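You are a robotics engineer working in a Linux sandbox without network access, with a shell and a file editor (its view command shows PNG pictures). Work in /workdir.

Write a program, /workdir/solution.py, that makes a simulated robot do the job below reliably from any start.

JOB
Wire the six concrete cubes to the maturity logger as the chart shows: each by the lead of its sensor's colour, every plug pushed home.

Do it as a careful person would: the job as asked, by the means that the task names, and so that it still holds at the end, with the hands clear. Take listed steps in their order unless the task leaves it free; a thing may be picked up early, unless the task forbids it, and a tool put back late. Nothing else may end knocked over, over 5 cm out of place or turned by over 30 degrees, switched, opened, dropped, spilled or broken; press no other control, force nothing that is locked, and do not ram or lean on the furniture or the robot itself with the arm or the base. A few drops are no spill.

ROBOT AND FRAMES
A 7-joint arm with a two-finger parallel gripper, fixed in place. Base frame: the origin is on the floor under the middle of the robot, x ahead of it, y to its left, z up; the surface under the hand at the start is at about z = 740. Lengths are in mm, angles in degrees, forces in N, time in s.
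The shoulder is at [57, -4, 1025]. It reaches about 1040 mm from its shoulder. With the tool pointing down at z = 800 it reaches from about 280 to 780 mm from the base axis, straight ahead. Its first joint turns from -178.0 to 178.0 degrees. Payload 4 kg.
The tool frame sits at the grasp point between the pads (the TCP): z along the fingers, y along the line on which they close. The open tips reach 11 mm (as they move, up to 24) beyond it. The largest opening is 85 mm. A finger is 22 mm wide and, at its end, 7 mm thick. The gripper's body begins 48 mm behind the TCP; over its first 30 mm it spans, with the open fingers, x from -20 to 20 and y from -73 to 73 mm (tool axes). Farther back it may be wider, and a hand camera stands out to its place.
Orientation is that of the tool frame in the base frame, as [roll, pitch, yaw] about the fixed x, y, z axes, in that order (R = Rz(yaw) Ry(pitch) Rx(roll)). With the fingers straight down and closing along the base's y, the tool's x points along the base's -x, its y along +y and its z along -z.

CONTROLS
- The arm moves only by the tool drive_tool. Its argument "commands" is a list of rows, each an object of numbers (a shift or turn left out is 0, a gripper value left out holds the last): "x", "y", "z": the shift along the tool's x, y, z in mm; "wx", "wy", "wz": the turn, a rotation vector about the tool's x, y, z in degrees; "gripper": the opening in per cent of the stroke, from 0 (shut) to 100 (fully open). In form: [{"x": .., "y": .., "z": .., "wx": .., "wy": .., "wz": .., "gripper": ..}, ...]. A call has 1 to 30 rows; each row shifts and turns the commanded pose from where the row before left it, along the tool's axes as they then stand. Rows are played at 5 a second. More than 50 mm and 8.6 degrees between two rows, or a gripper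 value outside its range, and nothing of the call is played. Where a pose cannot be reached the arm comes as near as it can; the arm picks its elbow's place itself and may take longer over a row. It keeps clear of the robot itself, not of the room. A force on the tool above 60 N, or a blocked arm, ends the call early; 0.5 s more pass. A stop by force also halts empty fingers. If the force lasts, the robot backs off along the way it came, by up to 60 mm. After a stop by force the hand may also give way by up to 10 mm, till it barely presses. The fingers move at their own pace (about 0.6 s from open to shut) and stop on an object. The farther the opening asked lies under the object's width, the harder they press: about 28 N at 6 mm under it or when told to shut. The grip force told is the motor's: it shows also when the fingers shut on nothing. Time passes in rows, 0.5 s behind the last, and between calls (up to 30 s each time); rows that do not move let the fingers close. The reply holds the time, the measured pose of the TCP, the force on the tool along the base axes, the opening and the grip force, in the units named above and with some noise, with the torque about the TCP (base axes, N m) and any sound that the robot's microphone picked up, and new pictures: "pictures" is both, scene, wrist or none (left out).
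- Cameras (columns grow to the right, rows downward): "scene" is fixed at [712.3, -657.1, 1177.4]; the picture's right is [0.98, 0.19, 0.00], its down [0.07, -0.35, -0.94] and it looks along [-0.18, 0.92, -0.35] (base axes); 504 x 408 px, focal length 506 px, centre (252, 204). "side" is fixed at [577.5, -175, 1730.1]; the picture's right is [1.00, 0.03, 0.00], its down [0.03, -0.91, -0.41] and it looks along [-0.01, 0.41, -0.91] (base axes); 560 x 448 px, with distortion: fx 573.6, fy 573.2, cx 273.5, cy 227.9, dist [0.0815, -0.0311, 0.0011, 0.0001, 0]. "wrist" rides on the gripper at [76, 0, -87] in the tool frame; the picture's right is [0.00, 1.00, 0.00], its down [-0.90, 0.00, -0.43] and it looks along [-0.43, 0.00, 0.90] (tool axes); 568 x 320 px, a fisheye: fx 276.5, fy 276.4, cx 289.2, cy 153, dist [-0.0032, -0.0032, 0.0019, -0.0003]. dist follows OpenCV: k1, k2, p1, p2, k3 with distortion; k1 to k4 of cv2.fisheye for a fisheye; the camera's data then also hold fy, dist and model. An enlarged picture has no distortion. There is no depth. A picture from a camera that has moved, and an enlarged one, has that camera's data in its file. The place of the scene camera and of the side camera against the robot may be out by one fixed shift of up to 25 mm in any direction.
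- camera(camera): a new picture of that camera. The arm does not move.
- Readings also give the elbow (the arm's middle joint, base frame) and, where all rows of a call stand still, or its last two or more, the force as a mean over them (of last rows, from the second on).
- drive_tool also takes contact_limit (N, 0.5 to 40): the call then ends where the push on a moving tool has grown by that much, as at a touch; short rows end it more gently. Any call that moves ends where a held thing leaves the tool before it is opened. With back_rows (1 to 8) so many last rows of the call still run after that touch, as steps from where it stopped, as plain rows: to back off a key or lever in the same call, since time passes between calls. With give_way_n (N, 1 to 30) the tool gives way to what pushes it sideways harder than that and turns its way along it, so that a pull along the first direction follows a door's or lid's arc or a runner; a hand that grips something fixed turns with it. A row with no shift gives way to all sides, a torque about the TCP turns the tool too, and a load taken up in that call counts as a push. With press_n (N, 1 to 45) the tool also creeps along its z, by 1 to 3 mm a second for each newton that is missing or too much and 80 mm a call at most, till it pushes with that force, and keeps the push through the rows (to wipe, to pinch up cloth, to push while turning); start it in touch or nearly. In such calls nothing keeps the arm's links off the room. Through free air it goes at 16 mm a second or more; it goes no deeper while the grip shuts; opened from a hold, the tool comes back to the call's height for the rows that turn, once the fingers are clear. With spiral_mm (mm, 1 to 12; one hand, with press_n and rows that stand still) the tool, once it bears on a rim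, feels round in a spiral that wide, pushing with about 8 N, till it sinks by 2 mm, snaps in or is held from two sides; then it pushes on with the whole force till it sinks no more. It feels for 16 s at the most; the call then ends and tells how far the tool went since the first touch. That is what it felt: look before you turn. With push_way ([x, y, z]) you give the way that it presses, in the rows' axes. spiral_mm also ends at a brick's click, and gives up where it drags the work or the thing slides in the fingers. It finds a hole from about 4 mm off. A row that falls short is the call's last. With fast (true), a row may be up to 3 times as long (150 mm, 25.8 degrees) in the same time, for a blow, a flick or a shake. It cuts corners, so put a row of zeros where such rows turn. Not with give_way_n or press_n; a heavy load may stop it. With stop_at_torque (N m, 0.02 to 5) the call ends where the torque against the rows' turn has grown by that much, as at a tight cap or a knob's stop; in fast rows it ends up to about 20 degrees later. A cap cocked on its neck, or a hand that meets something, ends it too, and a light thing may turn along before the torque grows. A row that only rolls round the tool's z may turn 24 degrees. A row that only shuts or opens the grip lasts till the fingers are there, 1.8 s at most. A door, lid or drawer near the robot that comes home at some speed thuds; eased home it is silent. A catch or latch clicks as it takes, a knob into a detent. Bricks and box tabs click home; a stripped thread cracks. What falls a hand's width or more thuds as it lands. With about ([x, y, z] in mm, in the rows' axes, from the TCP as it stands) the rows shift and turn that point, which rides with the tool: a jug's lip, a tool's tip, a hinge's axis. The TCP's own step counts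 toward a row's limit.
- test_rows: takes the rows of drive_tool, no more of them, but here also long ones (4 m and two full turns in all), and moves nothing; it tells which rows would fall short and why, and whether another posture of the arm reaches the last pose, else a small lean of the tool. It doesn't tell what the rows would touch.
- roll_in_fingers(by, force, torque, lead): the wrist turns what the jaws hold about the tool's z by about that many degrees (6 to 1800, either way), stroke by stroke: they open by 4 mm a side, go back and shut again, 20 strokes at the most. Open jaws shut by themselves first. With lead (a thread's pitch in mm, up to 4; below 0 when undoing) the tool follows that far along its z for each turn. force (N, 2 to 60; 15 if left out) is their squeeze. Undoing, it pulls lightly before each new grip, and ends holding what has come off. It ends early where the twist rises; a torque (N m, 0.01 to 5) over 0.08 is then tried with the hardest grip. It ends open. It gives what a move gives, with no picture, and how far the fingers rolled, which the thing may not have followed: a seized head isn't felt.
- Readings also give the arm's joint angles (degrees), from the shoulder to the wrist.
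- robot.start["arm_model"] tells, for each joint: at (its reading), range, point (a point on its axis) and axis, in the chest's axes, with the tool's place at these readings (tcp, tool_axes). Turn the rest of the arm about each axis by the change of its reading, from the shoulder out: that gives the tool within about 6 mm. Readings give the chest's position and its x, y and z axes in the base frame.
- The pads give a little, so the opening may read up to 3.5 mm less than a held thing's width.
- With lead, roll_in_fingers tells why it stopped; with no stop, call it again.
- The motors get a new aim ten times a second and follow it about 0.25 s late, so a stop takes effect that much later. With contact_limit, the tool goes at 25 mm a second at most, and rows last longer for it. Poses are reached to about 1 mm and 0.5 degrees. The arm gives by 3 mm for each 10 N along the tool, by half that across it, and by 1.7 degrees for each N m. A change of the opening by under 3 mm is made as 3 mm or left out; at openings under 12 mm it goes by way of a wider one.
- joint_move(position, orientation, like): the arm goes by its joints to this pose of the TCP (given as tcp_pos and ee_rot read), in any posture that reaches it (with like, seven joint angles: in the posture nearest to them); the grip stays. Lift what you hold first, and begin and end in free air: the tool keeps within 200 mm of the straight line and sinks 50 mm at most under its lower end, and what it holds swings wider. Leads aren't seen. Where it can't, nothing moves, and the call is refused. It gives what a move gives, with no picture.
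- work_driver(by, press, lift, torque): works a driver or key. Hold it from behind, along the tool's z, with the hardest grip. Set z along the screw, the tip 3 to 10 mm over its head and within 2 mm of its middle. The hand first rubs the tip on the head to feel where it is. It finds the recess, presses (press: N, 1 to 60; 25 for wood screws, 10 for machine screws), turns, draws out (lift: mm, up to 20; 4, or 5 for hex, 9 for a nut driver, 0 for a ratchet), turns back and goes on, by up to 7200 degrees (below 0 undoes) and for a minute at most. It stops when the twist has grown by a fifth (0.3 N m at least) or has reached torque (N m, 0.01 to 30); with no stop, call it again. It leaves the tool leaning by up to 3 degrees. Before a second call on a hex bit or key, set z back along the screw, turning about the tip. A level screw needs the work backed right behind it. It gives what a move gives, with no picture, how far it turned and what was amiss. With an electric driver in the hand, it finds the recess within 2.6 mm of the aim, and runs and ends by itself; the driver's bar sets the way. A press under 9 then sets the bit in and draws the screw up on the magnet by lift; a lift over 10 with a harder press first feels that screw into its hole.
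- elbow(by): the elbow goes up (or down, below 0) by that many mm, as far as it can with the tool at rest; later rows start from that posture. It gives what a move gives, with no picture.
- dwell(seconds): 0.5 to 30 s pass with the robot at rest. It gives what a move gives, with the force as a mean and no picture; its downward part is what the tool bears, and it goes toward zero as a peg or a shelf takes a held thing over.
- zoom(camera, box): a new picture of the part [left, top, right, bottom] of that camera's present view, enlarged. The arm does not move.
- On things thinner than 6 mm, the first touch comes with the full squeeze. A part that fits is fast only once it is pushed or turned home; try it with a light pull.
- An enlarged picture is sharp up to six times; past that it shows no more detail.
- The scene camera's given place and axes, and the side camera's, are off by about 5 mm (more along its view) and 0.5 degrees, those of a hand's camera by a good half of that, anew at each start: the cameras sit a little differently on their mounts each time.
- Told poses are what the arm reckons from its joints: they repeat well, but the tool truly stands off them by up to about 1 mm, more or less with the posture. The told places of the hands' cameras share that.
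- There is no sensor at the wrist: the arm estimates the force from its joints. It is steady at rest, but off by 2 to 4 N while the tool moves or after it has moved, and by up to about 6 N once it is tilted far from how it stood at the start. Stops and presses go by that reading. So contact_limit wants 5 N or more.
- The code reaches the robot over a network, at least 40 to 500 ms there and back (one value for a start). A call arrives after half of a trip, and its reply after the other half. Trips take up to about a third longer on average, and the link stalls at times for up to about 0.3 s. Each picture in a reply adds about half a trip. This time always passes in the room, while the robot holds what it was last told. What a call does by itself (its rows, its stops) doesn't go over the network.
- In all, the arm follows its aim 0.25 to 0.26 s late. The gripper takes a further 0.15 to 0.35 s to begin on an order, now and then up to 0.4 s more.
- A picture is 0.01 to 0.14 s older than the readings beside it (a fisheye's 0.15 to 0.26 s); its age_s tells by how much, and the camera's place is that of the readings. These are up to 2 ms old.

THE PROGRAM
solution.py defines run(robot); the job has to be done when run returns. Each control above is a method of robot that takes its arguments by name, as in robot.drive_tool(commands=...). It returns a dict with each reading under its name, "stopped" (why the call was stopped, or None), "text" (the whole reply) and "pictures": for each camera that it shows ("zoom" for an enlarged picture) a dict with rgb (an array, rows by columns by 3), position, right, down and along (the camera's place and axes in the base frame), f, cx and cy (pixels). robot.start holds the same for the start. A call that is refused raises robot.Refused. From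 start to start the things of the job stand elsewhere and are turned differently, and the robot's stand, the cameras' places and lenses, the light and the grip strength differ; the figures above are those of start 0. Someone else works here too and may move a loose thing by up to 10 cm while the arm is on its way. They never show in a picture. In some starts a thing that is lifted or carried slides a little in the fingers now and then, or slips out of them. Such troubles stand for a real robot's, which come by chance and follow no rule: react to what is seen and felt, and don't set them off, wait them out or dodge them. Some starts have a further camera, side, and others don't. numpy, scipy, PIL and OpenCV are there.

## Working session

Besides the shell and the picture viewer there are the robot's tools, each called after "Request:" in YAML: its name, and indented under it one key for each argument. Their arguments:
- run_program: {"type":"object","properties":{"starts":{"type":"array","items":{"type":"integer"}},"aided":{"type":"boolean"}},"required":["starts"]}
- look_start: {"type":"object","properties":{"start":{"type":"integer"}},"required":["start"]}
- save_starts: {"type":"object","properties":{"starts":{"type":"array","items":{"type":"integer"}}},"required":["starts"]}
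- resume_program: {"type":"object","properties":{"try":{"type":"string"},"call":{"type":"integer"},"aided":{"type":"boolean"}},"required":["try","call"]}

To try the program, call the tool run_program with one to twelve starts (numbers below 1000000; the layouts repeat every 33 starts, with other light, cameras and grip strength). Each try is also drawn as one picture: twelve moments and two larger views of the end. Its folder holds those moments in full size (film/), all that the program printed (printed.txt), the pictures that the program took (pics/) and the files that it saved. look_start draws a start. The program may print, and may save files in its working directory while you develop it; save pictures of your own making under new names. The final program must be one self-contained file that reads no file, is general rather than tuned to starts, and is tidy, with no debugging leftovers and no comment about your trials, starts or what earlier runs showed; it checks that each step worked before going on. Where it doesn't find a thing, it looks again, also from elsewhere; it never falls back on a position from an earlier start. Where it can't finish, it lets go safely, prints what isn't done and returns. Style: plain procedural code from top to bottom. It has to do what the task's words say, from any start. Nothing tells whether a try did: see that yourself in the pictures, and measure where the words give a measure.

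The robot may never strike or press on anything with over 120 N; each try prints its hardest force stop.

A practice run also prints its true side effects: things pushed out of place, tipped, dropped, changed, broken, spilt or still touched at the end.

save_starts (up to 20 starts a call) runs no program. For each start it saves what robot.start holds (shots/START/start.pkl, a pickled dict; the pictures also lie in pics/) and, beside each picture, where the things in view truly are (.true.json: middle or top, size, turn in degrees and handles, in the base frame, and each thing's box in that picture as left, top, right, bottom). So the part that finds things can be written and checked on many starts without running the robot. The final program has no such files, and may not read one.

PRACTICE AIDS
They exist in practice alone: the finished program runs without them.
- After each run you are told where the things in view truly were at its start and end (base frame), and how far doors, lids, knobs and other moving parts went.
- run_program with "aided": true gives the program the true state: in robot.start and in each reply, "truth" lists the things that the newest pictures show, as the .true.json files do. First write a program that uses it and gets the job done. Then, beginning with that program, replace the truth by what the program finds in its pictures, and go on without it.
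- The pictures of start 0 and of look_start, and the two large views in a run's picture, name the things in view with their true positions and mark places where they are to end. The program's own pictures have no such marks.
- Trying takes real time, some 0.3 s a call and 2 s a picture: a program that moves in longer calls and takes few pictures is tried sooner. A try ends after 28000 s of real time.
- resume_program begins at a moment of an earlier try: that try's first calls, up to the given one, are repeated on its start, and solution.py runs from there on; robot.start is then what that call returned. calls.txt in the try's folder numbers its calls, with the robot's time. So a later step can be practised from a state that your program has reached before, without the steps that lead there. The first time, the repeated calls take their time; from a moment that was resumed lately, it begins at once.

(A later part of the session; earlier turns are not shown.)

View /workdir/dev/a.png

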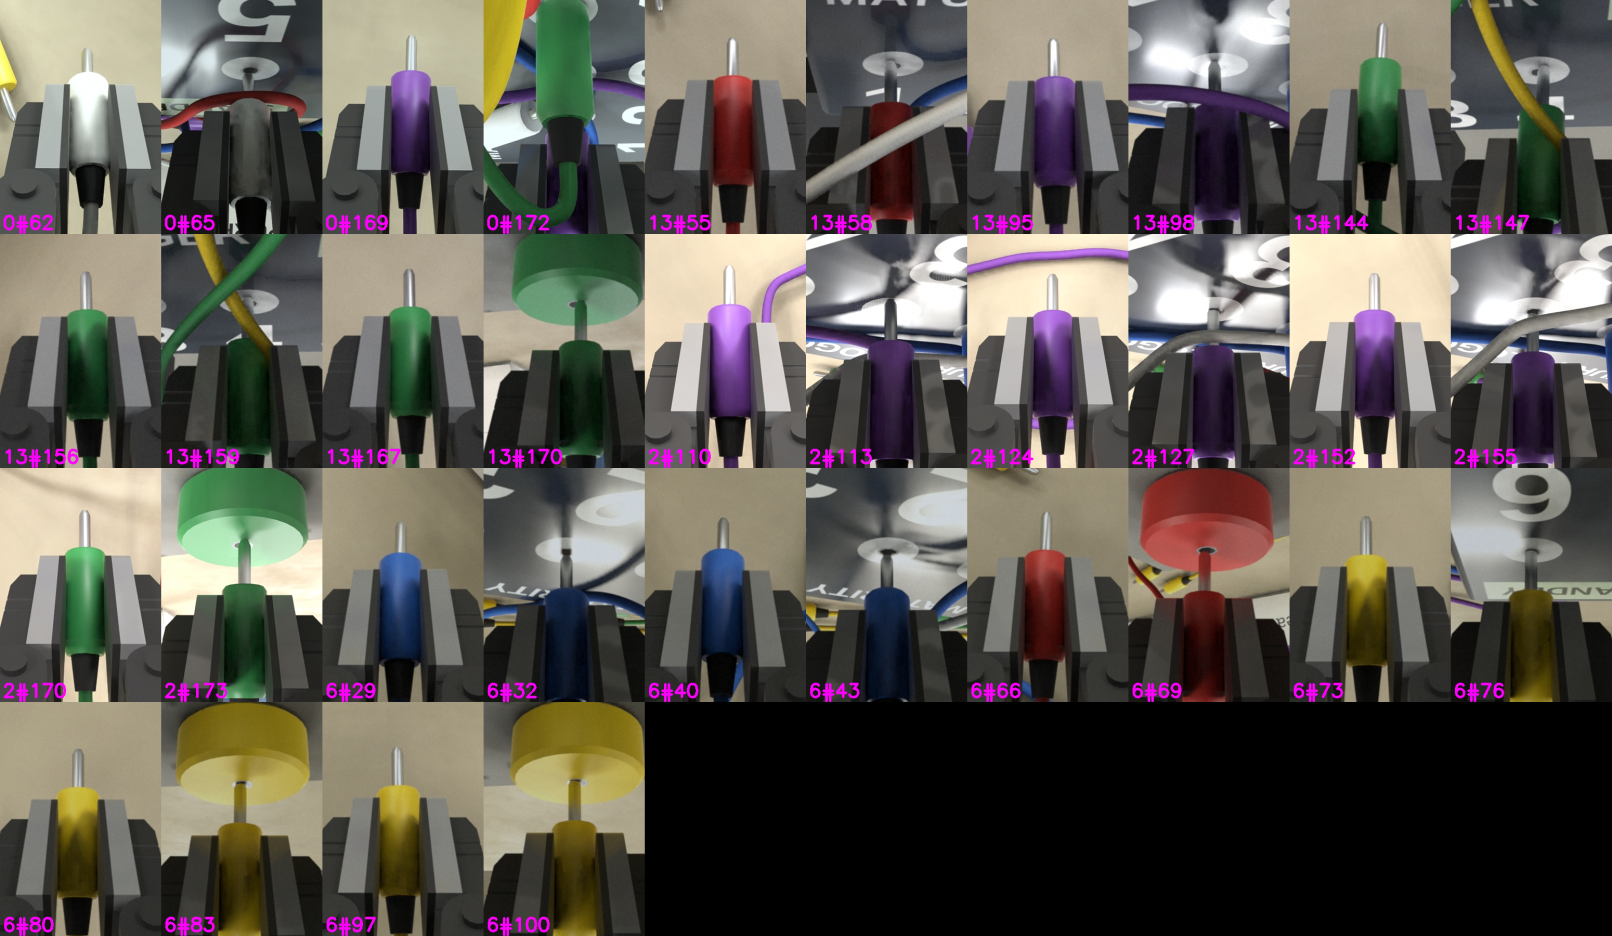

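```bash
cd /workdir; wc -l dev/p*.py; cat dev/build.sh; cat dev/p1_core.py
```

```text
  408 dev/p1_core.py
   82 dev/p2_see.py
   93 dev/p3_things.py
   71 dev/p4_chart.py
   59 dev/p5_plugs.py
   73 dev/p6_survey.py
  202 dev/p7_pick.py
  100 dev/p8_plug.py
   18 dev/p9_dev.py
   13 dev/pics.py
 1119 total
#!/bin/bash
cd /workdir
if [ "$1" = final ]; then cat dev/p[1-8]_*.py | grep -v '# DEV$' > solution.py; else cat dev/p[1-9]_*.py > solution.py; fi
python3 -c "import ast;ast.parse(open('solution.py').read())"; wc -l solution.py
"""Wire six concrete cubes to the maturity logger as its chart shows."""
from itertools import product

import cv2
import numpy as np
from scipy.optimize import least_squares, linear_sum_assignment, minimize
from scipy.spatial.transform import Rotation

# Sizes of the things on the bench, in mm.
BENCH_Z = 740.0
LOGGER_TOP = BENCH_Z + 51.3
CUBE_SIDE = 100.0
CUBE_TOP = BENCH_Z + CUBE_SIDE
SENSOR_TOP = CUBE_TOP + 15.3
SENSOR_RADIUS = 18.7
RING_RADIUS = 8.7
HOLE_RADIUS = 2.3
SOCKET_PITCH = 33.0
PLUG_RADIUS = 6.0
PLUG_Z = BENCH_Z + PLUG_RADIUS
BOOT_END, BARREL_BACK, BARREL_FRONT, PIN_TIP = -26.0, -18.0, 12.0, 26.0  # from the plug's middle
CHART_SIZE = (430.0, 305.0)
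CHART_LEAN = 30.0
CHART_ROWS = 229.0 - 32.8 * np.arange(6)
SWATCH_COLUMN, SWATCH_SIZE, DIGIT_COLUMN = -64.0, (60.0, 18.0), 127.0
UP = np.array([0.0, 0.0, 1.0])

# The hand, in mm and degrees.
CAMERA_PLACE = np.array([76.0, 0.0, -87.0])
PAD_HALF, PAD_END = 11.0, 23.1
OPENING = 24.0
PICK_TILT = 50.0
HOVER = 55.0

# Views in which to look for plugs: along the row, away from the robot, and the camera's distance.
SEARCH_VIEWS = [(0, 175, 380), (-180, 200, 330), (180, 200, 330), (0, 260, 300), (0, 100, 280),
                (-350, 160, 330), (350, 160, 330)]

# Each lead colour's hue, how far that may be off, and the saturation under which it isn't that colour.
HUES = {"red": (2, 10, 0.35), "yellow": (56, 11, 0.36), "green": (130, 28, 0.25),
        "blue": (214, 18, 0.3), "purple": (277, 24, 0.25)}
COLOURS = [*HUES, "white"]

# The digits 1 to 6 as pen strokes.
DIGITS = [[(1, 4), (5, 1), (5, 15), (1, 15), (9, 15)],
          [(1, 4), (3, 1), (7, 1), (9, 4), (8, 7), (2, 12), (1, 15), (9, 15)],
          [(1, 4), (3, 1), (7, 1), (9, 4), (5, 8), (9, 11), (7, 15), (3, 15), (1, 12)],
          [(7, 15), (7, 1), (1, 11), (9, 11)],
          [(8, 1), (2, 1), (1, 8), (5, 6), (9, 9), (8, 14), (4, 15), (1, 13)],
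          [(9, 3), (6, 1), (2, 3), (1, 10), (3, 15), (7, 15), (9, 11), (7, 7), (1, 9)]]


# ---------------------------------------------------------------- geometry

def wrap(degrees):
    return (degrees + 180.0) % 360.0 - 180.0


def heading(vector):
    vector = np.asarray(vector, float)
    return np.degrees(np.arctan2(vector[..., 1], vector[..., 0]))


def level(degrees):
    """The horizontal unit vector with this heading."""
    angle = np.radians(degrees)
    return np.stack([np.cos(angle), np.sin(angle), np.zeros_like(angle)], -1)


def hand_axes(pose):
    """The tool's axes for poses [x, y, z, facing, tilt, roll].

    The camera's side of the hand points to the heading 'facing'; 'tilt' swings the
    fingers towards that heading and 'roll' leans the hand sideways about it.
    """
    pose = np.asarray(pose, float)
    angles = np.stack([pose[..., 3], pose[..., 5], -pose[..., 4]], -1)
    return Rotation.from_euler("ZXY", angles, degrees=True).as_matrix() * [1, -1, -1]


def pose_with(point, place, facing, tilt, roll=0.0):
    """The poses that put a point given in the tool's frame at a place."""
    angles = np.stack(np.broadcast_arrays(facing, tilt, roll), -1).astype(float)
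    pose = np.concatenate([np.zeros_like(angles), angles], -1)
    pose[..., :3] = place - (hand_axes(pose) @ np.asarray(point, float)[..., None])[..., 0]
    return pose


def shifted(pose, by):
    pose = np.array(pose, float)
    pose[..., :3] += by
    return pose


def pose_from(place, axes):
    angles = Rotation.from_matrix(axes * [1, -1, -1]).as_euler("ZXY", degrees=True)
    return np.concatenate([place, angles[..., [0, 2, 1]] * [1, -1, 1]], -1)


def present_pose(job):
    reading = job["reading"]
    return pose_from(reading["tcp_pos"], Rotation.from_euler("xyz", reading["ee_rot"], degrees=True).as_matrix())


def in_base(poses, points):
    """Where points given in the tool's frame are, for each pose."""
    return poses[..., None, :3] + np.asarray(points, float) @ np.swapaxes(hand_axes(poses), -1, -2)


def combinations(*choices):
    """Every combination of the choices, as one flat array for each."""
    return [values.ravel().astype(float) for values in np.meshgrid(*choices)]


def to_bench(job, points):
    """Base frame to bench frame: along the row of sockets, away from the robot, up."""
    return (np.asarray(points, float) - job["origin"]) @ job["bench"]


def from_bench(job, points):
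    return np.asarray(points, float) @ job["bench"].T + job["origin"]


# ---------------------------------------------------------------- pictures

def camera_axes(picture):
    return np.array([picture["right"], picture["down"], picture["along"]], float).T


def project(picture, points):
    """The pixels at which points show."""
    seen = (np.asarray(points, float) - picture["position"]) @ camera_axes(picture)
    off_axis = np.maximum(np.hypot(seen[..., 0], seen[..., 1]), 1e-9)
    if picture.get("model") == "fisheye":
        scale = np.arctan2(off_axis, seen[..., 2]) / off_axis
    else:
        scale = 1 / np.maximum(seen[..., 2], 1e-3)
    return seen[..., :2] * (scale * picture["f"])[..., None] + [picture["cx"], picture["cy"]]


def sight_lines(picture, pixels):
    flat = (np.asarray(pixels, float) - [picture["cx"], picture["cy"]]) / picture["f"]
    if picture.get("model") == "fisheye":
        angle = np.maximum(np.linalg.norm(flat, axis=-1, keepdims=True), 1e-9)
        lines = np.concatenate([flat * np.sin(angle) / angle, np.cos(angle)], -1)
    else:
        lines = np.concatenate([flat, np.ones_like(flat[..., :1])], -1)
    lines = lines @ camera_axes(picture).T
    return lines / np.linalg.norm(lines, axis=-1, keepdims=True)


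def at_height(picture, pixels, z):
    """The points at height z that show at these pixels."""
    lines = sight_lines(picture, pixels)
    return picture["position"] + lines * (z - picture["position"][2]) / lines[..., 2:]


def sample(picture, points, image=None):
    """The picture's colours at a grid of points; NaN outside the picture."""
    pixels = (project(picture, points) - 0.5).astype(np.float32)
    image = picture["rgb"] if image is None else image
    return cv2.remap(image.astype(np.float32), pixels[..., 0], pixels[..., 1], cv2.INTER_LINEAR,
                     borderMode=cv2.BORDER_CONSTANT, borderValue=(np.nan,) * 4)


def plane_grid(centre, right, down, half_width, half_height, step):
    """A grid of points on a plane, in rows and columns like a picture of it."""
    across = np.arange(-round(half_width / step), round(half_width / step) + 1) * step
    along = np.arange(-round(half_height / step), round(half_height / step) + 1) * step
    return centre + across[None, :, None] * right + along[:, None, None] * down


def top_grid(centre, half, step, facing=0.0):
    return plane_grid(centre, level(facing), level(facing - 90), half, half, step)


def corrected(picture, error):
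    """The picture with the hand camera's mounting error taken out."""
    axes = camera_axes(picture)
    turned = axes @ Rotation.from_rotvec(error[3:], degrees=True).as_matrix()
    return dict(picture, position=np.array(picture["position"]) + axes @ error[:3],
                right=turned[:, 0], down=turned[:, 1], along=turned[:, 2])


def close_up(job, centre, radius):
    """An enlarged picture, by the hand camera, of a ball round a place."""
    note(job, job["robot"].dwell(seconds=0.5))
    lens, pose = job["lens"], present_pose(job)
    axes = hand_axes(pose)
    in_tool = (np.asarray(centre, float) - pose[:3]) @ axes
    column, row = project(lens, in_tool)
    half = lens["f"] * np.arctan(radius / np.linalg.norm(in_tool - lens["position"]))
    height, width = lens["rgb"].shape[:2]
    half = min(max(half, 30.0), height / 2)
    column, row = np.clip(column, half, width - half), np.clip(row, half, height - half)
    box = [float(v) for v in (column - half, row - half, column + half, row + half)]
    picture = job["robot"].zoom(camera="wrist", box=box)["pictures"]["zoom"]
    keep(job, picture)  # DEV
    return corrected(picture, job["camera error"])


def lens_in_tool(job):
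    """The hand camera's plain picture, with its place and axes in the tool's frame."""
    picture, pose = job["reading"]["pictures"]["wrist"], present_pose(job)
    axes = hand_axes(pose)
    lens = dict(picture, position=(np.array(picture["position"]) - pose[:3]) @ axes)
    for name in ("right", "down", "along"):
        lens[name] = np.array(picture[name]) @ axes
    return lens


# ---------------------------------------------------------------- reach and room

def arm_sizes(start):
    model = start["arm_model"]
    points = np.array(model["point"]) + start["chest position"]
    tcp = np.array(model["tcp"]) + start["chest position"]
    return {"shoulder": np.array([points[0, 0], points[0, 1], points[1, 2]]),
            "upper": np.linalg.norm(points[3] - points[1]),
            "fore": np.linalg.norm(points[5] - points[3]),
            "hand": np.linalg.norm(tcp - points[5]),
            "range": np.array(model["range"])}


def posture(job, poses):
    """The joint angles for poses with the elbow up, and their least distance from a limit."""
    arm, poses = job["arm"], np.atleast_2d(poses)
    axes = hand_axes(poses)
    wrist = poses[:, :3] - arm["hand"] * axes[:, :, 2] - arm["shoulder"]
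    span, upper, fore = np.linalg.norm(wrist, axis=1), arm["upper"], arm["fore"]
    bend = np.arccos(np.clip((span ** 2 - upper ** 2 - fore ** 2) / (2 * upper * fore), -1, 1))
    lean = np.arccos(wrist[:, 2] / span) - np.arctan2(fore * np.sin(bend), upper + fore * np.cos(bend))
    swing = np.arctan2(wrist[:, 1], wrist[:, 0])
    forearm = Rotation.from_euler("ZY", np.c_[swing, lean + bend]).as_matrix()
    rest = forearm.transpose(0, 2, 1) @ axes * [-1, -1, 1]
    joints = np.degrees(np.c_[swing, lean, 0 * swing, bend, -np.arctan2(rest[:, 1, 2], rest[:, 0, 2]),
                              np.arccos(np.clip(rest[:, 2, 2], -1, 1)), -np.arctan2(rest[:, 2, 1], -rest[:, 2, 0])])
    spare = np.minimum(joints - arm["range"][:, 0], arm["range"][:, 1] - joints).min(1)
    return joints, np.minimum.reduce([spare, joints[:, 3] - 15, joints[:, 5] - 15])


def poses_at(job, joints):
    """The poses that rows of joint angles from posture() give."""
    arm = job["arm"]
    upper = Rotation.from_euler("ZY", joints[:, :2], degrees=True)
    fore = upper * Rotation.from_euler("Y", joints[:, 3:4], degrees=True)
    axes = (fore * Rotation.from_euler("ZYZ", joints[:, 4:] * [-1, 1, -1], degrees=True)).as_matrix() * [-1, -1, 1]
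    wrist = arm["shoulder"] + arm["upper"] * upper.apply(UP) + arm["fore"] * fore.apply(UP)
    return pose_from(wrist + arm["hand"] * axes[:, :, 2], axes)


def hand_balls(opening):
    """Balls [x, y, z, radius] in the tool's frame that cover the hand."""
    inner = opening / 2
    balls = [(x, inner + 3.5, z, 3.5) for x in (-7.5, 0, 7.5) for z in (19.5, 12, 4, -4, -11)]
    balls += [(x, inner + 10, z, 4) for x in (-6, 6) for z in (13, 4, -5)]
    for part in np.linspace(0, 1, 6):
        balls += [(x, (inner + 20) * (1 - part) + 61 * part, -20 - 42 * part, 7) for x in (-8, 8)]
        balls += [(x, (inner + 6) * (1 - part) + 14 * part, -20 - 45 * part, 7) for x in (-13, 13)]
    balls += [(0, 45, -70, 14), (0, 22, -72, 20)]
    balls += [(-45, 9, z, 11) for z in (-74, -86, -98)] + [(60, 30, -154, 20)]
    balls += [(x, -y, z, radius) for x, y, z, radius in balls]
    balls += [(80, 0, -84, 19), (55, 0, -99, 10), (60, 0, -154, 20)]
    balls += [(27 * np.cos(a), 27 * np.sin(a), -94, 11) for a in np.arange(12) * np.pi / 6]
    balls += [(0, 0, z, 42) for z in range(-125, -280, -30)] + [(0, 0, -310, 60)]
    return np.array(balls, float)


def block(centre, facing, size, lean=0.0):
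    """An obstacle: a box with its middle, its axes and half its size."""
    axes = Rotation.from_euler("ZX", [facing, -lean], degrees=True).as_matrix()
    return np.asarray(centre, float), axes, np.asarray(size, float) / 2


def room_for(points, radii, blocks):
    """The least gap between each set of balls and the obstacles."""
    gap = np.full(points.shape[:-2], np.inf)
    for centre, axes, half in blocks:
        beyond = np.abs((points - centre) @ axes) - half
        distance = np.linalg.norm(np.maximum(beyond, 0), axis=-1) + np.minimum(beyond.max(-1), 0)
        gap = np.minimum(gap, (distance - radii).min(-1))
    return gap


def hand_room(job, poses, opening, more=()):
    """For each pose, the hand's gap to the things on the bench and to the bench itself."""
    balls = hand_balls(opening)
    points = in_base(np.atleast_2d(poses), balls[:, :3])
    gap = room_for(points, balls[:, 3], [*job["obstacles"].values(), *more])
    behind_pads = balls[:, 2] < -15
    above_bench = (points[:, behind_pads, 2] - balls[behind_pads, 3]).min(1) - BENCH_Z
    return np.minimum(gap, above_bench)


def bench_block(job, low, high):
    """An obstacle between two corners given in the bench's frame."""
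    return block(from_bench(job, np.add(low, high) / 2), job["angle"], np.subtract(high, low))


# ---------------------------------------------------------------- moving

def note(job, reading):
    job["reading"] = reading
    return reading


def line_of_poses(job, start, goal, step=40.0, turn=7.5):
    """Poses along a straight line; the wrist turns the way round that its last joint allows."""
    bearings = heading(np.array([start[:3], goal[:3]]) - job["arm"]["shoulder"])
    change = goal - start
    change[3] = wrap(goal[3] - bearings[1]) - wrap(start[3] - bearings[0]) + wrap(bearings[1] - bearings[0])
    count = max(np.linalg.norm(change[:3]) / step, (np.linalg.norm(change[3:5]) + abs(change[5])) / turn, 1)
    return start + np.linspace(0, 1, int(np.ceil(count)) + 1)[1:, None] * change


def rows_through(start, poses):
    poses = np.vstack([start, poses])
    axes = hand_axes(poses)
    back = axes[:-1].transpose(0, 2, 1)
    shifts = (back @ np.diff(poses[:, :3], axis=0)[:, :, None])[:, :, 0]
    turns = Rotation.from_matrix(back @ axes[1:]).as_rotvec(degrees=True)
    return [dict(zip(("x", "y", "z", "wx", "wy", "wz"), map(float, row))) for row in np.c_[shifts, turns]]


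def miss(job, goal):
    """How far the hand is from a pose, with a degree counted as 2 mm."""
    pose = present_pose(job)
    angle = Rotation.from_matrix(hand_axes(pose).T @ hand_axes(goal)).magnitude()
    return np.linalg.norm(pose[:3] - goal[:3]) + 2 * np.degrees(angle)


def follow(job, poses, opening=None, **options):
    """Drive through the poses; True if nothing stopped the arm."""
    rows = rows_through(present_pose(job), poses) + [{"x": 0.0}]
    if opening is not None:
        rows[0]["gripper"] = float(opening / 0.85)
    for first in range(0, len(rows), 30):
        if note(job, job["robot"].drive_tool(commands=rows[first:first + 30], **options))["stopped"]:
            return False
    return True


def go(job, goal, opening=None, step=40.0, **options):
    return follow(job, line_of_poses(job, present_pose(job), np.array(goal, float), step), opening, **options)


def by_joints(job, goal):
    """Go to a pose by the joints, into the posture with the elbow up."""
    angles = Rotation.from_matrix(hand_axes(goal)).as_euler("xyz", degrees=True)
    try:
        note(job, job["robot"].joint_move(position=goal[:3].tolist(), orientation=angles.tolist(),
                                          like=posture(job, goal)[0][0].tolist()))
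    except job["robot"].Refused:
        return False
    return miss(job, goal) < 8


def raised(job, pose, height):
    """The nearest pose in reach that is like this one, but at least so high."""
    steps = np.array([0, -15, 15, -30, 30, -50, 50, -75, 75, -100, -140, -180])
    outward = level(heading(in_base(pose, [[0, 0, -job["arm"]["hand"]]])[0] - job["arm"]["shoulder"]))
    poses = shifted(np.tile(pose, (len(steps), 1)), UP * max(height - pose[2], 0) + steps[:, None] * outward)
    return poses[np.minimum(posture(job, poses)[1], 2).argmax()]


def route(job, goal, opening, least_height):
    """The poses at which to pass over everything on the way to a goal."""
    best = (-np.inf, None)
    for height in np.arange(least_height, 1150, 25):
        ends = np.array([raised(job, present_pose(job), height), raised(job, goal, height)])
        first, last = posture(job, ends)[0]
        poses = poses_at(job, np.linspace(first, last, 25))
        room = min(hand_room(job, poses, opening, job["cables"]).min(), poses[:, 2].min() - least_height + 45)
        if room > best[0]:
            best = (room, ends)
        if room > 25:
            break
    return best[1]


def travel(job, goal, least_height=830.0):
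    """Go up, over and down to a pose; True if the hand got there."""
    above_start, above_goal = route(job, goal, job["reading"]["gripper_width"], least_height)
    if miss(job, above_start) > 5 and not go(job, above_start):
        return False
    if not by_joints(job, above_goal):
        return False
    return miss(job, goal) < 3 or go(job, goal)


def set_fingers(job, opening):
    rows = [{"gripper": float(opening / 0.85)}, {"x": 0.0}, {"x": 0.0}]
    return note(job, job["robot"].drive_tool(commands=rows))["gripper_width"]


def look_at(job, target, distance, radius, slope=0.0, facing=None):
    """A picture of a place from about this distance and slope off the vertical."""
    facing = heading(target - job["arm"]["shoulder"]) if facing is None else facing
    turn, lean, farther = combinations(np.arange(-90, 91, 15), np.arange(-30, 46, 5), [0, 40, 80, 140])
    aim = CAMERA_PLACE + (distance + farther)[:, None] * [-np.sin(np.radians(18)), 0, np.cos(np.radians(18))]
    poses = pose_with(aim, target, facing + turn, slope + lean + 18)
    cost = np.abs(lean) + 0.1 * np.abs(turn) + 0.15 * farther + 20 * np.maximum(6 - posture(job, poses)[1], 0)
    cost += 5 * np.maximum(30 - hand_room(job, poses, 85, job["cables"]), 0)
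    if miss(job, poses[cost.argmin()]) > 5:
        travel(job, poses[cost.argmin()])
    if job["reading"]["gripper_width"] < 80:
        set_fingers(job, 85)
    return close_up(job, target, radius)
```

```bash
cd /workdir; cat dev/p2_see.py dev/p3_things.py dev/p4_chart.py
```

```text
# ---------------------------------------------------------------- seeing the logger

def orange_places(pictures):
    """Places where the pictures show the logger's orange, the largest patch first."""
    found = []
    for picture in pictures:
        hsv = cv2.cvtColor(cv2.GaussianBlur(picture["rgb"], (3, 3), 0), cv2.COLOR_RGB2HSV)
        mask = cv2.morphologyEx(cv2.inRange(hsv, (8, 150, 60), (20, 255, 255)), cv2.MORPH_OPEN, np.ones((3, 3)))
        count, _, stats, middles = cv2.connectedComponentsWithStats(mask)
        for i in range(1, count):
            if sight_lines(picture, middles[i])[2] < -0.1:
                place = at_height(picture, middles[i], (BENCH_Z + LOGGER_TOP) / 2)
                area = stats[i, cv2.CC_STAT_AREA] * (np.linalg.norm(place - picture["position"]) / picture["f"]) ** 2
                if 250 < np.hypot(*place[:2]) < 850:
                    found.append((area, place))
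    return [place for _, place in sorted(found, key=lambda item: -item[0])]


def socket_row(picture, near, half, angles):
    """The best match for six white rings in a row: its score, middle and heading."""
    grid = top_grid(np.array([*near[:2], LOGGER_TOP]), half, 1.0)
    grey = np.nan_to_num(sample(picture, grid).mean(2))
    radius = np.hypot(*np.mgrid[-13:14, -13:14])
    ring = cv2.GaussianBlur(((radius > 2.5) & (radius < RING_RADIUS)).astype(np.float32), (0, 0), 0.8)
    match = np.pad(cv2.matchTemplate(grey, ring, cv2.TM_CCOEFF_NORMED), 13)
    match = cv2.dilate(np.clip(match, 0, 1), np.ones((3, 3)))
    best = (0.0, near, 0.0)
    for angle in angles:
        steps = np.round((np.arange(6)[:, None] - 2.5) * SOCKET_PITCH * level(-angle)[[1, 0]]).astype(int)
        score = np.mean([np.roll(match, step, (0, 1)) for step in steps], 0)
        if score.max() > best[0]:
            best = (score.max(), grid.reshape(-1, 3)[score.argmax()], angle)
    return best


def fit_circle(picture, near, radius, leeway):
    """A level circular edge of about this radius: its middle, its radius and the share of it seen."""
    spokes = level(np.arange(0, 360, 5.0))
    step = 0.15
    centre = np.array(near, float)
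    for band in (leeway, leeway / 2, 1.2):
        radii = radius + np.arange(-band, band + step, step)
        colours = sample(picture, centre + spokes[:, None] * radii[None, :, None])
        colours = cv2.GaussianBlur(colours, (9, 1), 1.5)
        edges = np.nan_to_num(np.linalg.norm(np.gradient(colours, axis=1), axis=2))
        clear = edges.max(1) > max(1.0, 0.2 * np.percentile(edges.max(1), 80))
        if clear.sum() < 20:
            return centre, radius, 0.0
        points = spokes[clear, :2] * radii[edges.argmax(1)][clear, None]
        fit = least_squares(lambda c: np.linalg.norm(points - c[:2], axis=1) - c[2], [0, 0, radius],
                            loss="cauchy", f_scale=0.25)
        centre[:2] += fit.x[:2]
    return centre, fit.x[2], np.sum(np.abs(fit.fun) < 0.4) / len(spokes)


def socket_places(middle, angle):
    return middle + (np.arange(6)[:, None] - 2.5) * SOCKET_PITCH * level(angle)


def ring_sighting(picture, middle, angle):
    """Which of the logger's rings show clearly, and at which pixels."""
    score, seen, _ = socket_row(picture, middle, 110, [angle])
    guess = seen if score > 0.6 and np.linalg.norm(seen - middle) < 15 else middle
    fits = [fit_circle(picture, place, RING_RADIUS, 4) for place in socket_places(guess, angle)]
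    clear = [k for k, (_, radius, share) in enumerate(fits) if share > 0.6 and abs(radius - RING_RADIUS) < 0.7]
    return picture, clear, project(picture, np.array([fit[0] for fit in fits]))[clear]


def fit_logger(sightings, middle, angle):
    """The hand camera's mounting error and the logger's middle and heading, from several views."""
    def misfit(unknown):
        places = socket_places(unknown[6:9], unknown[9])
        errors = [unknown[:3] / 20, unknown[3:6] / 2, [(unknown[8] - LOGGER_TOP) / 2]]
        for picture, clear, pixels in sightings:
            scale = np.linalg.norm(middle - picture["position"]) / picture["f"]
            errors.append((project(corrected(picture, unknown[:6]), places[clear]) - pixels).ravel() * scale)
        return np.concatenate(errors)

    fit = least_squares(misfit, np.r_[np.zeros(6), middle, angle], loss="soft_l1", f_scale=0.5)
    return fit.x[:6], fit.x[6:9], fit.x[9]


# ---------------------------------------------------------------- colours and outlines

def ramp(value, low, high):
    return np.clip((value - low) / (high - low), 0, 1)


def colour_shares(rgb, usual):
    """How much each pixel looks like each lead colour, and like black; 'usual' is the bench's brightness."""
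    hue, saturation, value = np.moveaxis(cv2.cvtColor(rgb.astype(np.float32), cv2.COLOR_RGB2HSV), -1, 0)
    lit = ramp(value / usual, 0.3, 0.45)
    shares = {name: lit * ramp(np.abs(wrap(hue - own)), width + 8, width) * ramp(saturation, pale, pale + 0.12)
              for name, (own, width, pale) in HUES.items()}
    shares["white"] = ramp(saturation, 0.17, 0.09) * ramp(value / usual, 0.7, 0.9)
    shares["black"] = ramp(value / usual, 0.62, 0.42) * ramp(saturation, 0.55, 0.4)
    return shares


def edge_directions(colours):
    """For each pixel the doubled angle of its edge, as a complex number of size 1 where the edge is clear."""
    colours = cv2.GaussianBlur(np.log(colours + 20), (0, 0), 0.8)
    slope = np.nan_to_num(np.gradient(colours, axis=1) - 1j * np.gradient(colours, axis=0))
    return (slope ** 2).sum(2) / ((np.abs(slope) ** 2).sum(2) + 6e-4)


def outline_match(edges, outline, normals):
    """How well an outline, given in pixels to the right and up, fits at each pixel."""
    reach = int(np.abs(outline).max()) + 2
    kernel = np.zeros((2 * reach + 1,) * 2, complex)
    columns, rows = np.round(outline[:, :2] * [1, -1]).astype(int).T + reach
    np.add.at(kernel, (rows, columns), np.exp(2j * np.radians(normals)) / len(outline))
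    return (cv2.filter2D(edges.real.copy(), -1, kernel.real.copy(), borderType=cv2.BORDER_CONSTANT)
            + cv2.filter2D(edges.imag.copy(), -1, kernel.imag.copy(), borderType=cv2.BORDER_CONSTANT))


def peaks(score, least, apart):
    """The rows and columns of a map's peaks, the highest first."""
    score = score.astype(np.float32)
    rows, columns = np.nonzero((score >= cv2.dilate(score, np.ones((apart, apart)))) & (score > least))
    order = np.argsort(-score[rows, columns])
    return rows[order], columns[order]


# ---------------------------------------------------------------- seeing the cubes

def sensors_in(picture, near, half):
    """The sensors round a place: discs with a dark hole. Each has its score, place and colour."""
    grid = top_grid(np.array([*near[:2], SENSOR_TOP]), half, 1.0)
    colours = sample(picture, grid)
    around = np.arange(0, 360, 3.0)
    disc = outline_match(edge_directions(colours), SENSOR_RADIUS * level(around), around)
    value = np.nan_to_num(colours.max(2))
    hole = 1 - cv2.erode(value, np.ones((5, 5))) / (cv2.blur(value, (17, 17)) + 1)
    score = disc * (0.6 + 0.4 * ramp(hole, 0.1, 0.35))
    found = []
    for row, column in zip(*peaks(score, 0.4, 41)):
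        face = grid[row, column] + level(around)[:, None] * np.arange(8, 16)[:, None]
        rgb = np.nanmedian(sample(picture, face), (0, 1))
        found.append({"score": score[row, column], "place": grid[row, column], "rgb": rgb})
    return found


def colour_misfits(rgb):
    """How far a colour is from each lead colour."""
    hue, saturation, _ = cv2.cvtColor(np.float32([[rgb]]), cv2.COLOR_RGB2HSV)[0, 0]
    misfits = {name: abs(wrap(hue - own)) / 30 + 2 * ramp(saturation, 0.25, 0.05) for name, (own, _, _) in HUES.items()}
    misfits["white"] = 8 * saturation
    return np.array([misfits[name] for name in COLOURS])


def cube_under(picture, sensor, angle):
    """The obstacle that the cube under a sensor makes, found by the edges of its top."""
    grid = top_grid(np.array([*sensor[:2], CUBE_TOP]), 95, 1.0)
    edges = edge_directions(sample(picture, grid))
    best = (-1.0, None, None)
    for facing in angle + np.arange(-44, 45, 2.0):
        normals = np.repeat(facing + np.arange(4) * 90, 45)
        outline = CUBE_SIDE / 2 * level(normals) + np.tile(np.arange(-44, 45, 2), 4)[:, None] * level(normals + 90)
        score = outline_match(edges, outline, normals)[75:116, 75:116]
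        if score.max() > best[0]:
            best = (score.max(), grid[75:116, 75:116].reshape(-1, 3)[score.argmax()], facing)
    return block(best[1] - UP * CUBE_SIDE / 2, best[2], [CUBE_SIDE] * 3)


def hole_near(picture, near, leeway):
    """The socket's dark hole near a place, and how well it matches."""
    step, reach = 0.2, 35
    grid = top_grid(near, leeway + reach * step, step)
    value = np.nan_to_num(sample(picture, grid).max(2))
    dark = np.hypot(*np.mgrid[-reach:reach + 1, -reach:reach + 1]) * step < HOLE_RADIUS
    match = cv2.matchTemplate(-value, cv2.GaussianBlur(dark.astype(np.float32), (0, 0), 2), cv2.TM_CCOEFF_NORMED)
    return grid[reach:-reach, reach:-reach].reshape(-1, 3)[match.argmax()], match.max()


# ---------------------------------------------------------------- reading the chart

def oblongs(mask):
    """The left and right ends, in pixels, of the three largest oblong patches in a mask."""
    mask = cv2.morphologyEx(mask.astype(np.uint8), cv2.MORPH_OPEN, np.ones((7, 7)))
    found = []
    for outline in sorted(cv2.findContours(mask, cv2.RETR_EXTERNAL, cv2.CHAIN_APPROX_NONE)[0], key=len, reverse=True):
        box = cv2.minAreaRect(outline)
        if cv2.contourArea(outline) > 0.7 * np.prod(box[1]) and 2 < max(box[1]) / min(box[1]) < 7:
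            corners = np.array(sorted(cv2.boxPoints(box).tolist())) + 0.5
            found.append(corners.reshape(2, 2, 2).mean(1))
    return found[:3]


def swatches_in(picture):
    """The chart's coloured swatches, top row first: one oblong of each colour, in a close column."""
    shares = colour_shares(picture["rgb"], np.median(picture["rgb"].max(2)))
    columns = [np.array(column) for column in product(*[oblongs(shares[name] > 0.5) for name in HUES])]
    if not columns:
        return []
    column = min(columns, key=lambda ends: ends[:, :, 0].std(0).sum() + 0.2 * ends[:, :, 1].std(0).sum())
    return sorted(zip(HUES, column), key=lambda item: item[1][:, 1].mean())


def on_chart(stand, right, up):
    """Points on the chart, whose lower edge has its middle and heading in 'stand'."""
    axes = Rotation.from_euler("ZX", [stand[2], -CHART_LEAN], degrees=True).as_matrix()
    right, up = np.broadcast_arrays(right, up)
    return np.array([stand[0], stand[1], BENCH_Z]) + right[..., None] * axes[:, 0] + up[..., None] * axes[:, 2]


def glyph(ink):
    """A mask of a digit, cut to its outline and brought to a common size."""
    left, top, width, height = cv2.boundingRect(ink)
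    cut = cv2.resize(ink[top:top + height, left:left + width].astype(np.float32), (16, 24), interpolation=cv2.INTER_AREA)
    cut = cv2.GaussianBlur(cut, (0, 0), 1.0)
    return (cut - cut.mean()).ravel() / (cut.std() * np.sqrt(cut.size) + 1e-9)


def read_chart(picture, angle):
    """Each colour's channel and where the chart stands; None if it doesn't read clearly."""
    swatches = swatches_in(picture)
    if not swatches:
        return None
    pixels = np.array([ends for _, ends in swatches])
    ends = SWATCH_COLUMN + np.array([-0.5, 0.5]) * SWATCH_SIZE[0]
    guess = [*at_height(picture, pixels[-1, 0], BENCH_Z + CHART_ROWS[-1])[:2], angle]
    fits = [least_squares(lambda stand: (project(picture, on_chart(stand, ends, np.delete(CHART_ROWS, gap)[:, None]))
                                         - pixels).ravel(), guess) for gap in range(6)]
    white_row = int(np.argmin([fit.cost for fit in fits]))
    stand, names = fits[white_row].x, [name for name, _ in swatches]
    names.insert(white_row, "white")

    glyphs = []
    for height in CHART_ROWS:
        cell = on_chart(stand, DIGIT_COLUMN + np.arange(-40, 40, 0.5), height - np.arange(-24, 24, 0.5)[:, None])
        grey = np.nan_to_num(sample(picture, cell).mean(2))
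        ink = (grey < (np.median(grey) + np.percentile(grey, 1)) / 2).astype(np.uint8)
        _, labels, stats, middles = cv2.connectedComponentsWithStats(ink)
        tall = [i for i in range(1, len(stats)) if 32 < stats[i, cv2.CC_STAT_HEIGHT] < 70]
        if not tall:
            return None
        glyphs.append(glyph((labels == min(tall, key=lambda i: np.linalg.norm(middles[i] - [80, 48]))).astype(np.uint8)))
    drawn = [glyph(cv2.polylines(np.zeros((110, 80), np.uint8), [np.int32(pen) * 5 + 12], False, 1, 13)) for pen in DIGITS]
    likeness = np.array(glyphs) @ np.array(drawn).T
    rows, digits = linear_sum_assignment(-likeness)
    if likeness[rows, digits].min() < 0.6 or fits[white_row].cost > 200:
        return None
    return {name: int(digit) + 1 for name, digit in zip(names, digits)}, stand
```

```bash
cd /workdir; cat dev/p5_plugs.py dev/p6_survey.py
```

```text
# ---------------------------------------------------------------- seeing the plugs

def patch(back, front, inner, outer):
    """Points [along, across] on both sides of a plug's axis."""
    across = np.arange(inner, outer + 0.1)
    return np.stack(np.meshgrid(np.arange(back, front + 0.1), np.r_[-across, across]), -1).reshape(-1, 2)


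PLUG_PATTERN = {"barrel": patch(BARREL_BACK + 1, BARREL_FRONT - 1, 0.5, 5),
                "beside": np.vstack([patch(BARREL_BACK, BARREL_FRONT, 7, 9), patch(BARREL_FRONT + 1, BARREL_FRONT + 4, 3, 7),
                                     patch(BARREL_BACK - 4, BARREL_BACK - 1, 0.5, 7)]),
                "boot": patch(BOOT_END + 2, BARREL_BACK - 1, 0.5, 2),
                "beside boot": patch(BOOT_END, BARREL_BACK - 2, 6, 8)}


def plug_score(mean_over, own, black):
    """How much like a plug something is, from the means of two maps over the parts of the pattern."""
    body = mean_over(own, "barrel") - mean_over(own, "beside")
    boot = mean_over(black, "boot") - 0.6 * mean_over(black, "beside boot")
    return body * (0.5 + 0.5 * np.clip(boot, 0, 1))


def shares_of(picture):
    return colour_shares(picture["rgb"], np.percentile(picture["rgb"].max(2), 65))


def score_at(picture, own, black, place, pin):
    """The score for a plug at a place, with its pin along a direction."""
    across = np.cross(pin, place - picture["position"])
    axes = np.array([pin, across / np.linalg.norm(across)])
    return plug_score(lambda image, part: np.nan_to_num(sample(picture, place + PLUG_PATTERN[part][None] @ axes, image)).mean(),
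                      own, black)


def plugs_in(picture, colour, near, half):
    """The plugs of a colour that lie level round a place, the clearest first."""
    shares = shares_of(picture)
    grid = top_grid(near, half, 1.0)
    own, black = (np.nan_to_num(sample(picture, grid, shares[name])) for name in (colour, "black"))
    headings = np.arange(0, 360, 10.0)
    scores = []
    for way in headings:
        def mean_over(image, part):
            columns, rows = np.round(PLUG_PATTERN[part] @ level(np.array([way, way + 90]))[:, :2] * [1, -1]).astype(int).T + 28
            kernel = np.zeros((57, 57), np.float32)
            np.add.at(kernel, (rows, columns), 1 / len(rows))
            return cv2.filter2D(image, -1, kernel, borderType=cv2.BORDER_CONSTANT)
        scores.append(plug_score(mean_over, own, black))

    found = []
    for row, column in list(zip(*peaks(np.max(scores, 0), 0.2, 15)))[:5]:
        start = np.array([*grid[row, column, :2], headings[np.argmax([score[row, column] for score in scores])]])
        fit = minimize(lambda p: -score_at(picture, shares[colour], shares["black"], np.array([*p[:2], near[2]]), level(p[2])),
                       start, method="Nelder-Mead",
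                       options={"initial_simplex": start + np.diag([1.0, 1.0, 4.0, 0.0])[:, :3], "xatol": 0.1, "fatol": 0.01})
        found.append({"colour": colour, "score": -fit.fun, "place": np.array([*fit.x[:2], near[2]]), "heading": fit.x[2]})
    return sorted(found, key=lambda plug: -plug["score"])


# ---------------------------------------------------------------- the survey

def find_logger(job):
    """Find the logger, set the bench's frame by it and measure the hand camera's mounting error."""
    around = [520 * level(way) + UP * LOGGER_TOP for way in (0.0, 35.0, -35.0, 70.0, -70.0)]
    for place in orange_places(job["robot"].start["pictures"].values())[:3] + around:
        place = place + 50 * level(heading(place))
        score, middle, angle = socket_row(look_at(job, place, 380, 300), place, 260, np.arange(0, 180, 1.5))
        if score > 0.7:
            break
    else:
        return False
    if level(angle + 90) @ (middle - job["arm"]["shoulder"]) < 0:
        angle += 180
    place_logger(job, middle, angle)
    bearing = heading(middle - job["arm"]["shoulder"])
    views = ((0, 0, 330), (-100, 0, 230), (-50, -20, 240), (0, 35, 260), (50, -20, 240), (100, 0, 230))
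    sightings = [ring_sighting(look_at(job, middle, distance, 110, slope, bearing + turn), middle, angle)
                 for turn, slope, distance in views]
    job["camera error"], middle, angle = fit_logger(sightings, middle, angle)
    place_logger(job, middle, angle)
    log(job, "logger", score, middle, angle, job["camera error"], [len(s[1]) for s in sightings], to_bench(job, job["arm"]["shoulder"]))  # DEV
    return True


def place_logger(job, middle, angle):
    job.update(origin=middle * [1, 1, 0], angle=angle, bench=np.c_[level(angle), level(angle + 90), UP])
    job["obstacles"].update(logger=bench_block(job, [-106, -50, BENCH_Z], [106, 50, LOGGER_TOP]),
                            feet=bench_block(job, [-12, -70, BENCH_Z], [12, 70, BENCH_Z + 7]),
                            wall=bench_block(job, [-900, -900, 0], [-610, 900, 2000]))
    job["cables"] = [bench_block(job, [-520, -60, BENCH_Z], [520, 70, SENSOR_TOP + 20])]


def place_cube(job, colour, picture, sensor):
    job["sensors"][colour] = hole_near(picture, sensor, 4)[0]
    job["obstacles"][colour, "cube"] = cube_under(picture, job["sensors"][colour], job["angle"])
    job["obstacles"][colour, "sensor"] = block(job["sensors"][colour] - 8 * UP, job["angle"], [34, 34, 16])


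def find_cubes(job):
    """Find the six sensors, tell their colours apart and note where their cubes stand."""
    seen = []
    for along, away, slope in ((-300, 10, 0), (300, 10, 0), (-220, 30, 20), (220, 30, 20), (-420, 60, 10), (420, 60, 10)):
        place = from_bench(job, [along, away, SENSOR_TOP])
        picture = look_at(job, place, 320, 220, slope, job["angle"] + 90)
        for sensor in sensors_in(picture, place, 240):
            if sensor["score"] > 0.55 and hole_near(picture, sensor["place"], 4)[1] > 0.8:
                if all(np.linalg.norm(sensor["place"] - other["place"]) > 50 for other in seen):
                    seen.append(dict(sensor, picture=picture))
        if len(seen) >= 6:
            seen = sorted(seen, key=lambda sensor: -sensor["score"])[:6]
            for sensor, colour in zip(*linear_sum_assignment([colour_misfits(sensor["rgb"]) for sensor in seen])):
                place_cube(job, COLOURS[colour], seen[sensor]["picture"], seen[sensor]["place"])
            log(job, "cubes", {c: to_bench(job, p)[:2].round().tolist() for c, p in job["sensors"].items()})  # DEV
            return True
    return False


def find_chart(job):
    """Read the chart and note where it stands."""
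    for along, distance, slope in ((0, 440, 55), (-120, 400, 60), (120, 400, 60), (0, 550, 50), (0, 360, 65)):
        place = from_bench(job, [along, 410, BENCH_Z + 130])
        found = read_chart(look_at(job, place, distance, 280, slope, job["angle"] + 90), job["angle"])
        if found:
            job["channels"], stand = found
            centre = on_chart(stand, 0.0, CHART_SIZE[1] / 2)
            job["obstacles"]["chart"] = block(centre + 40 * level(stand[2] + 90) - 23 * UP, stand[2],
                                              [CHART_SIZE[0] + 10, 100, CHART_SIZE[1] + 10], CHART_LEAN)
            log(job, "chart", job["channels"], to_bench(job, [*stand[:2], 0]))  # DEV
            return True
    return False
```

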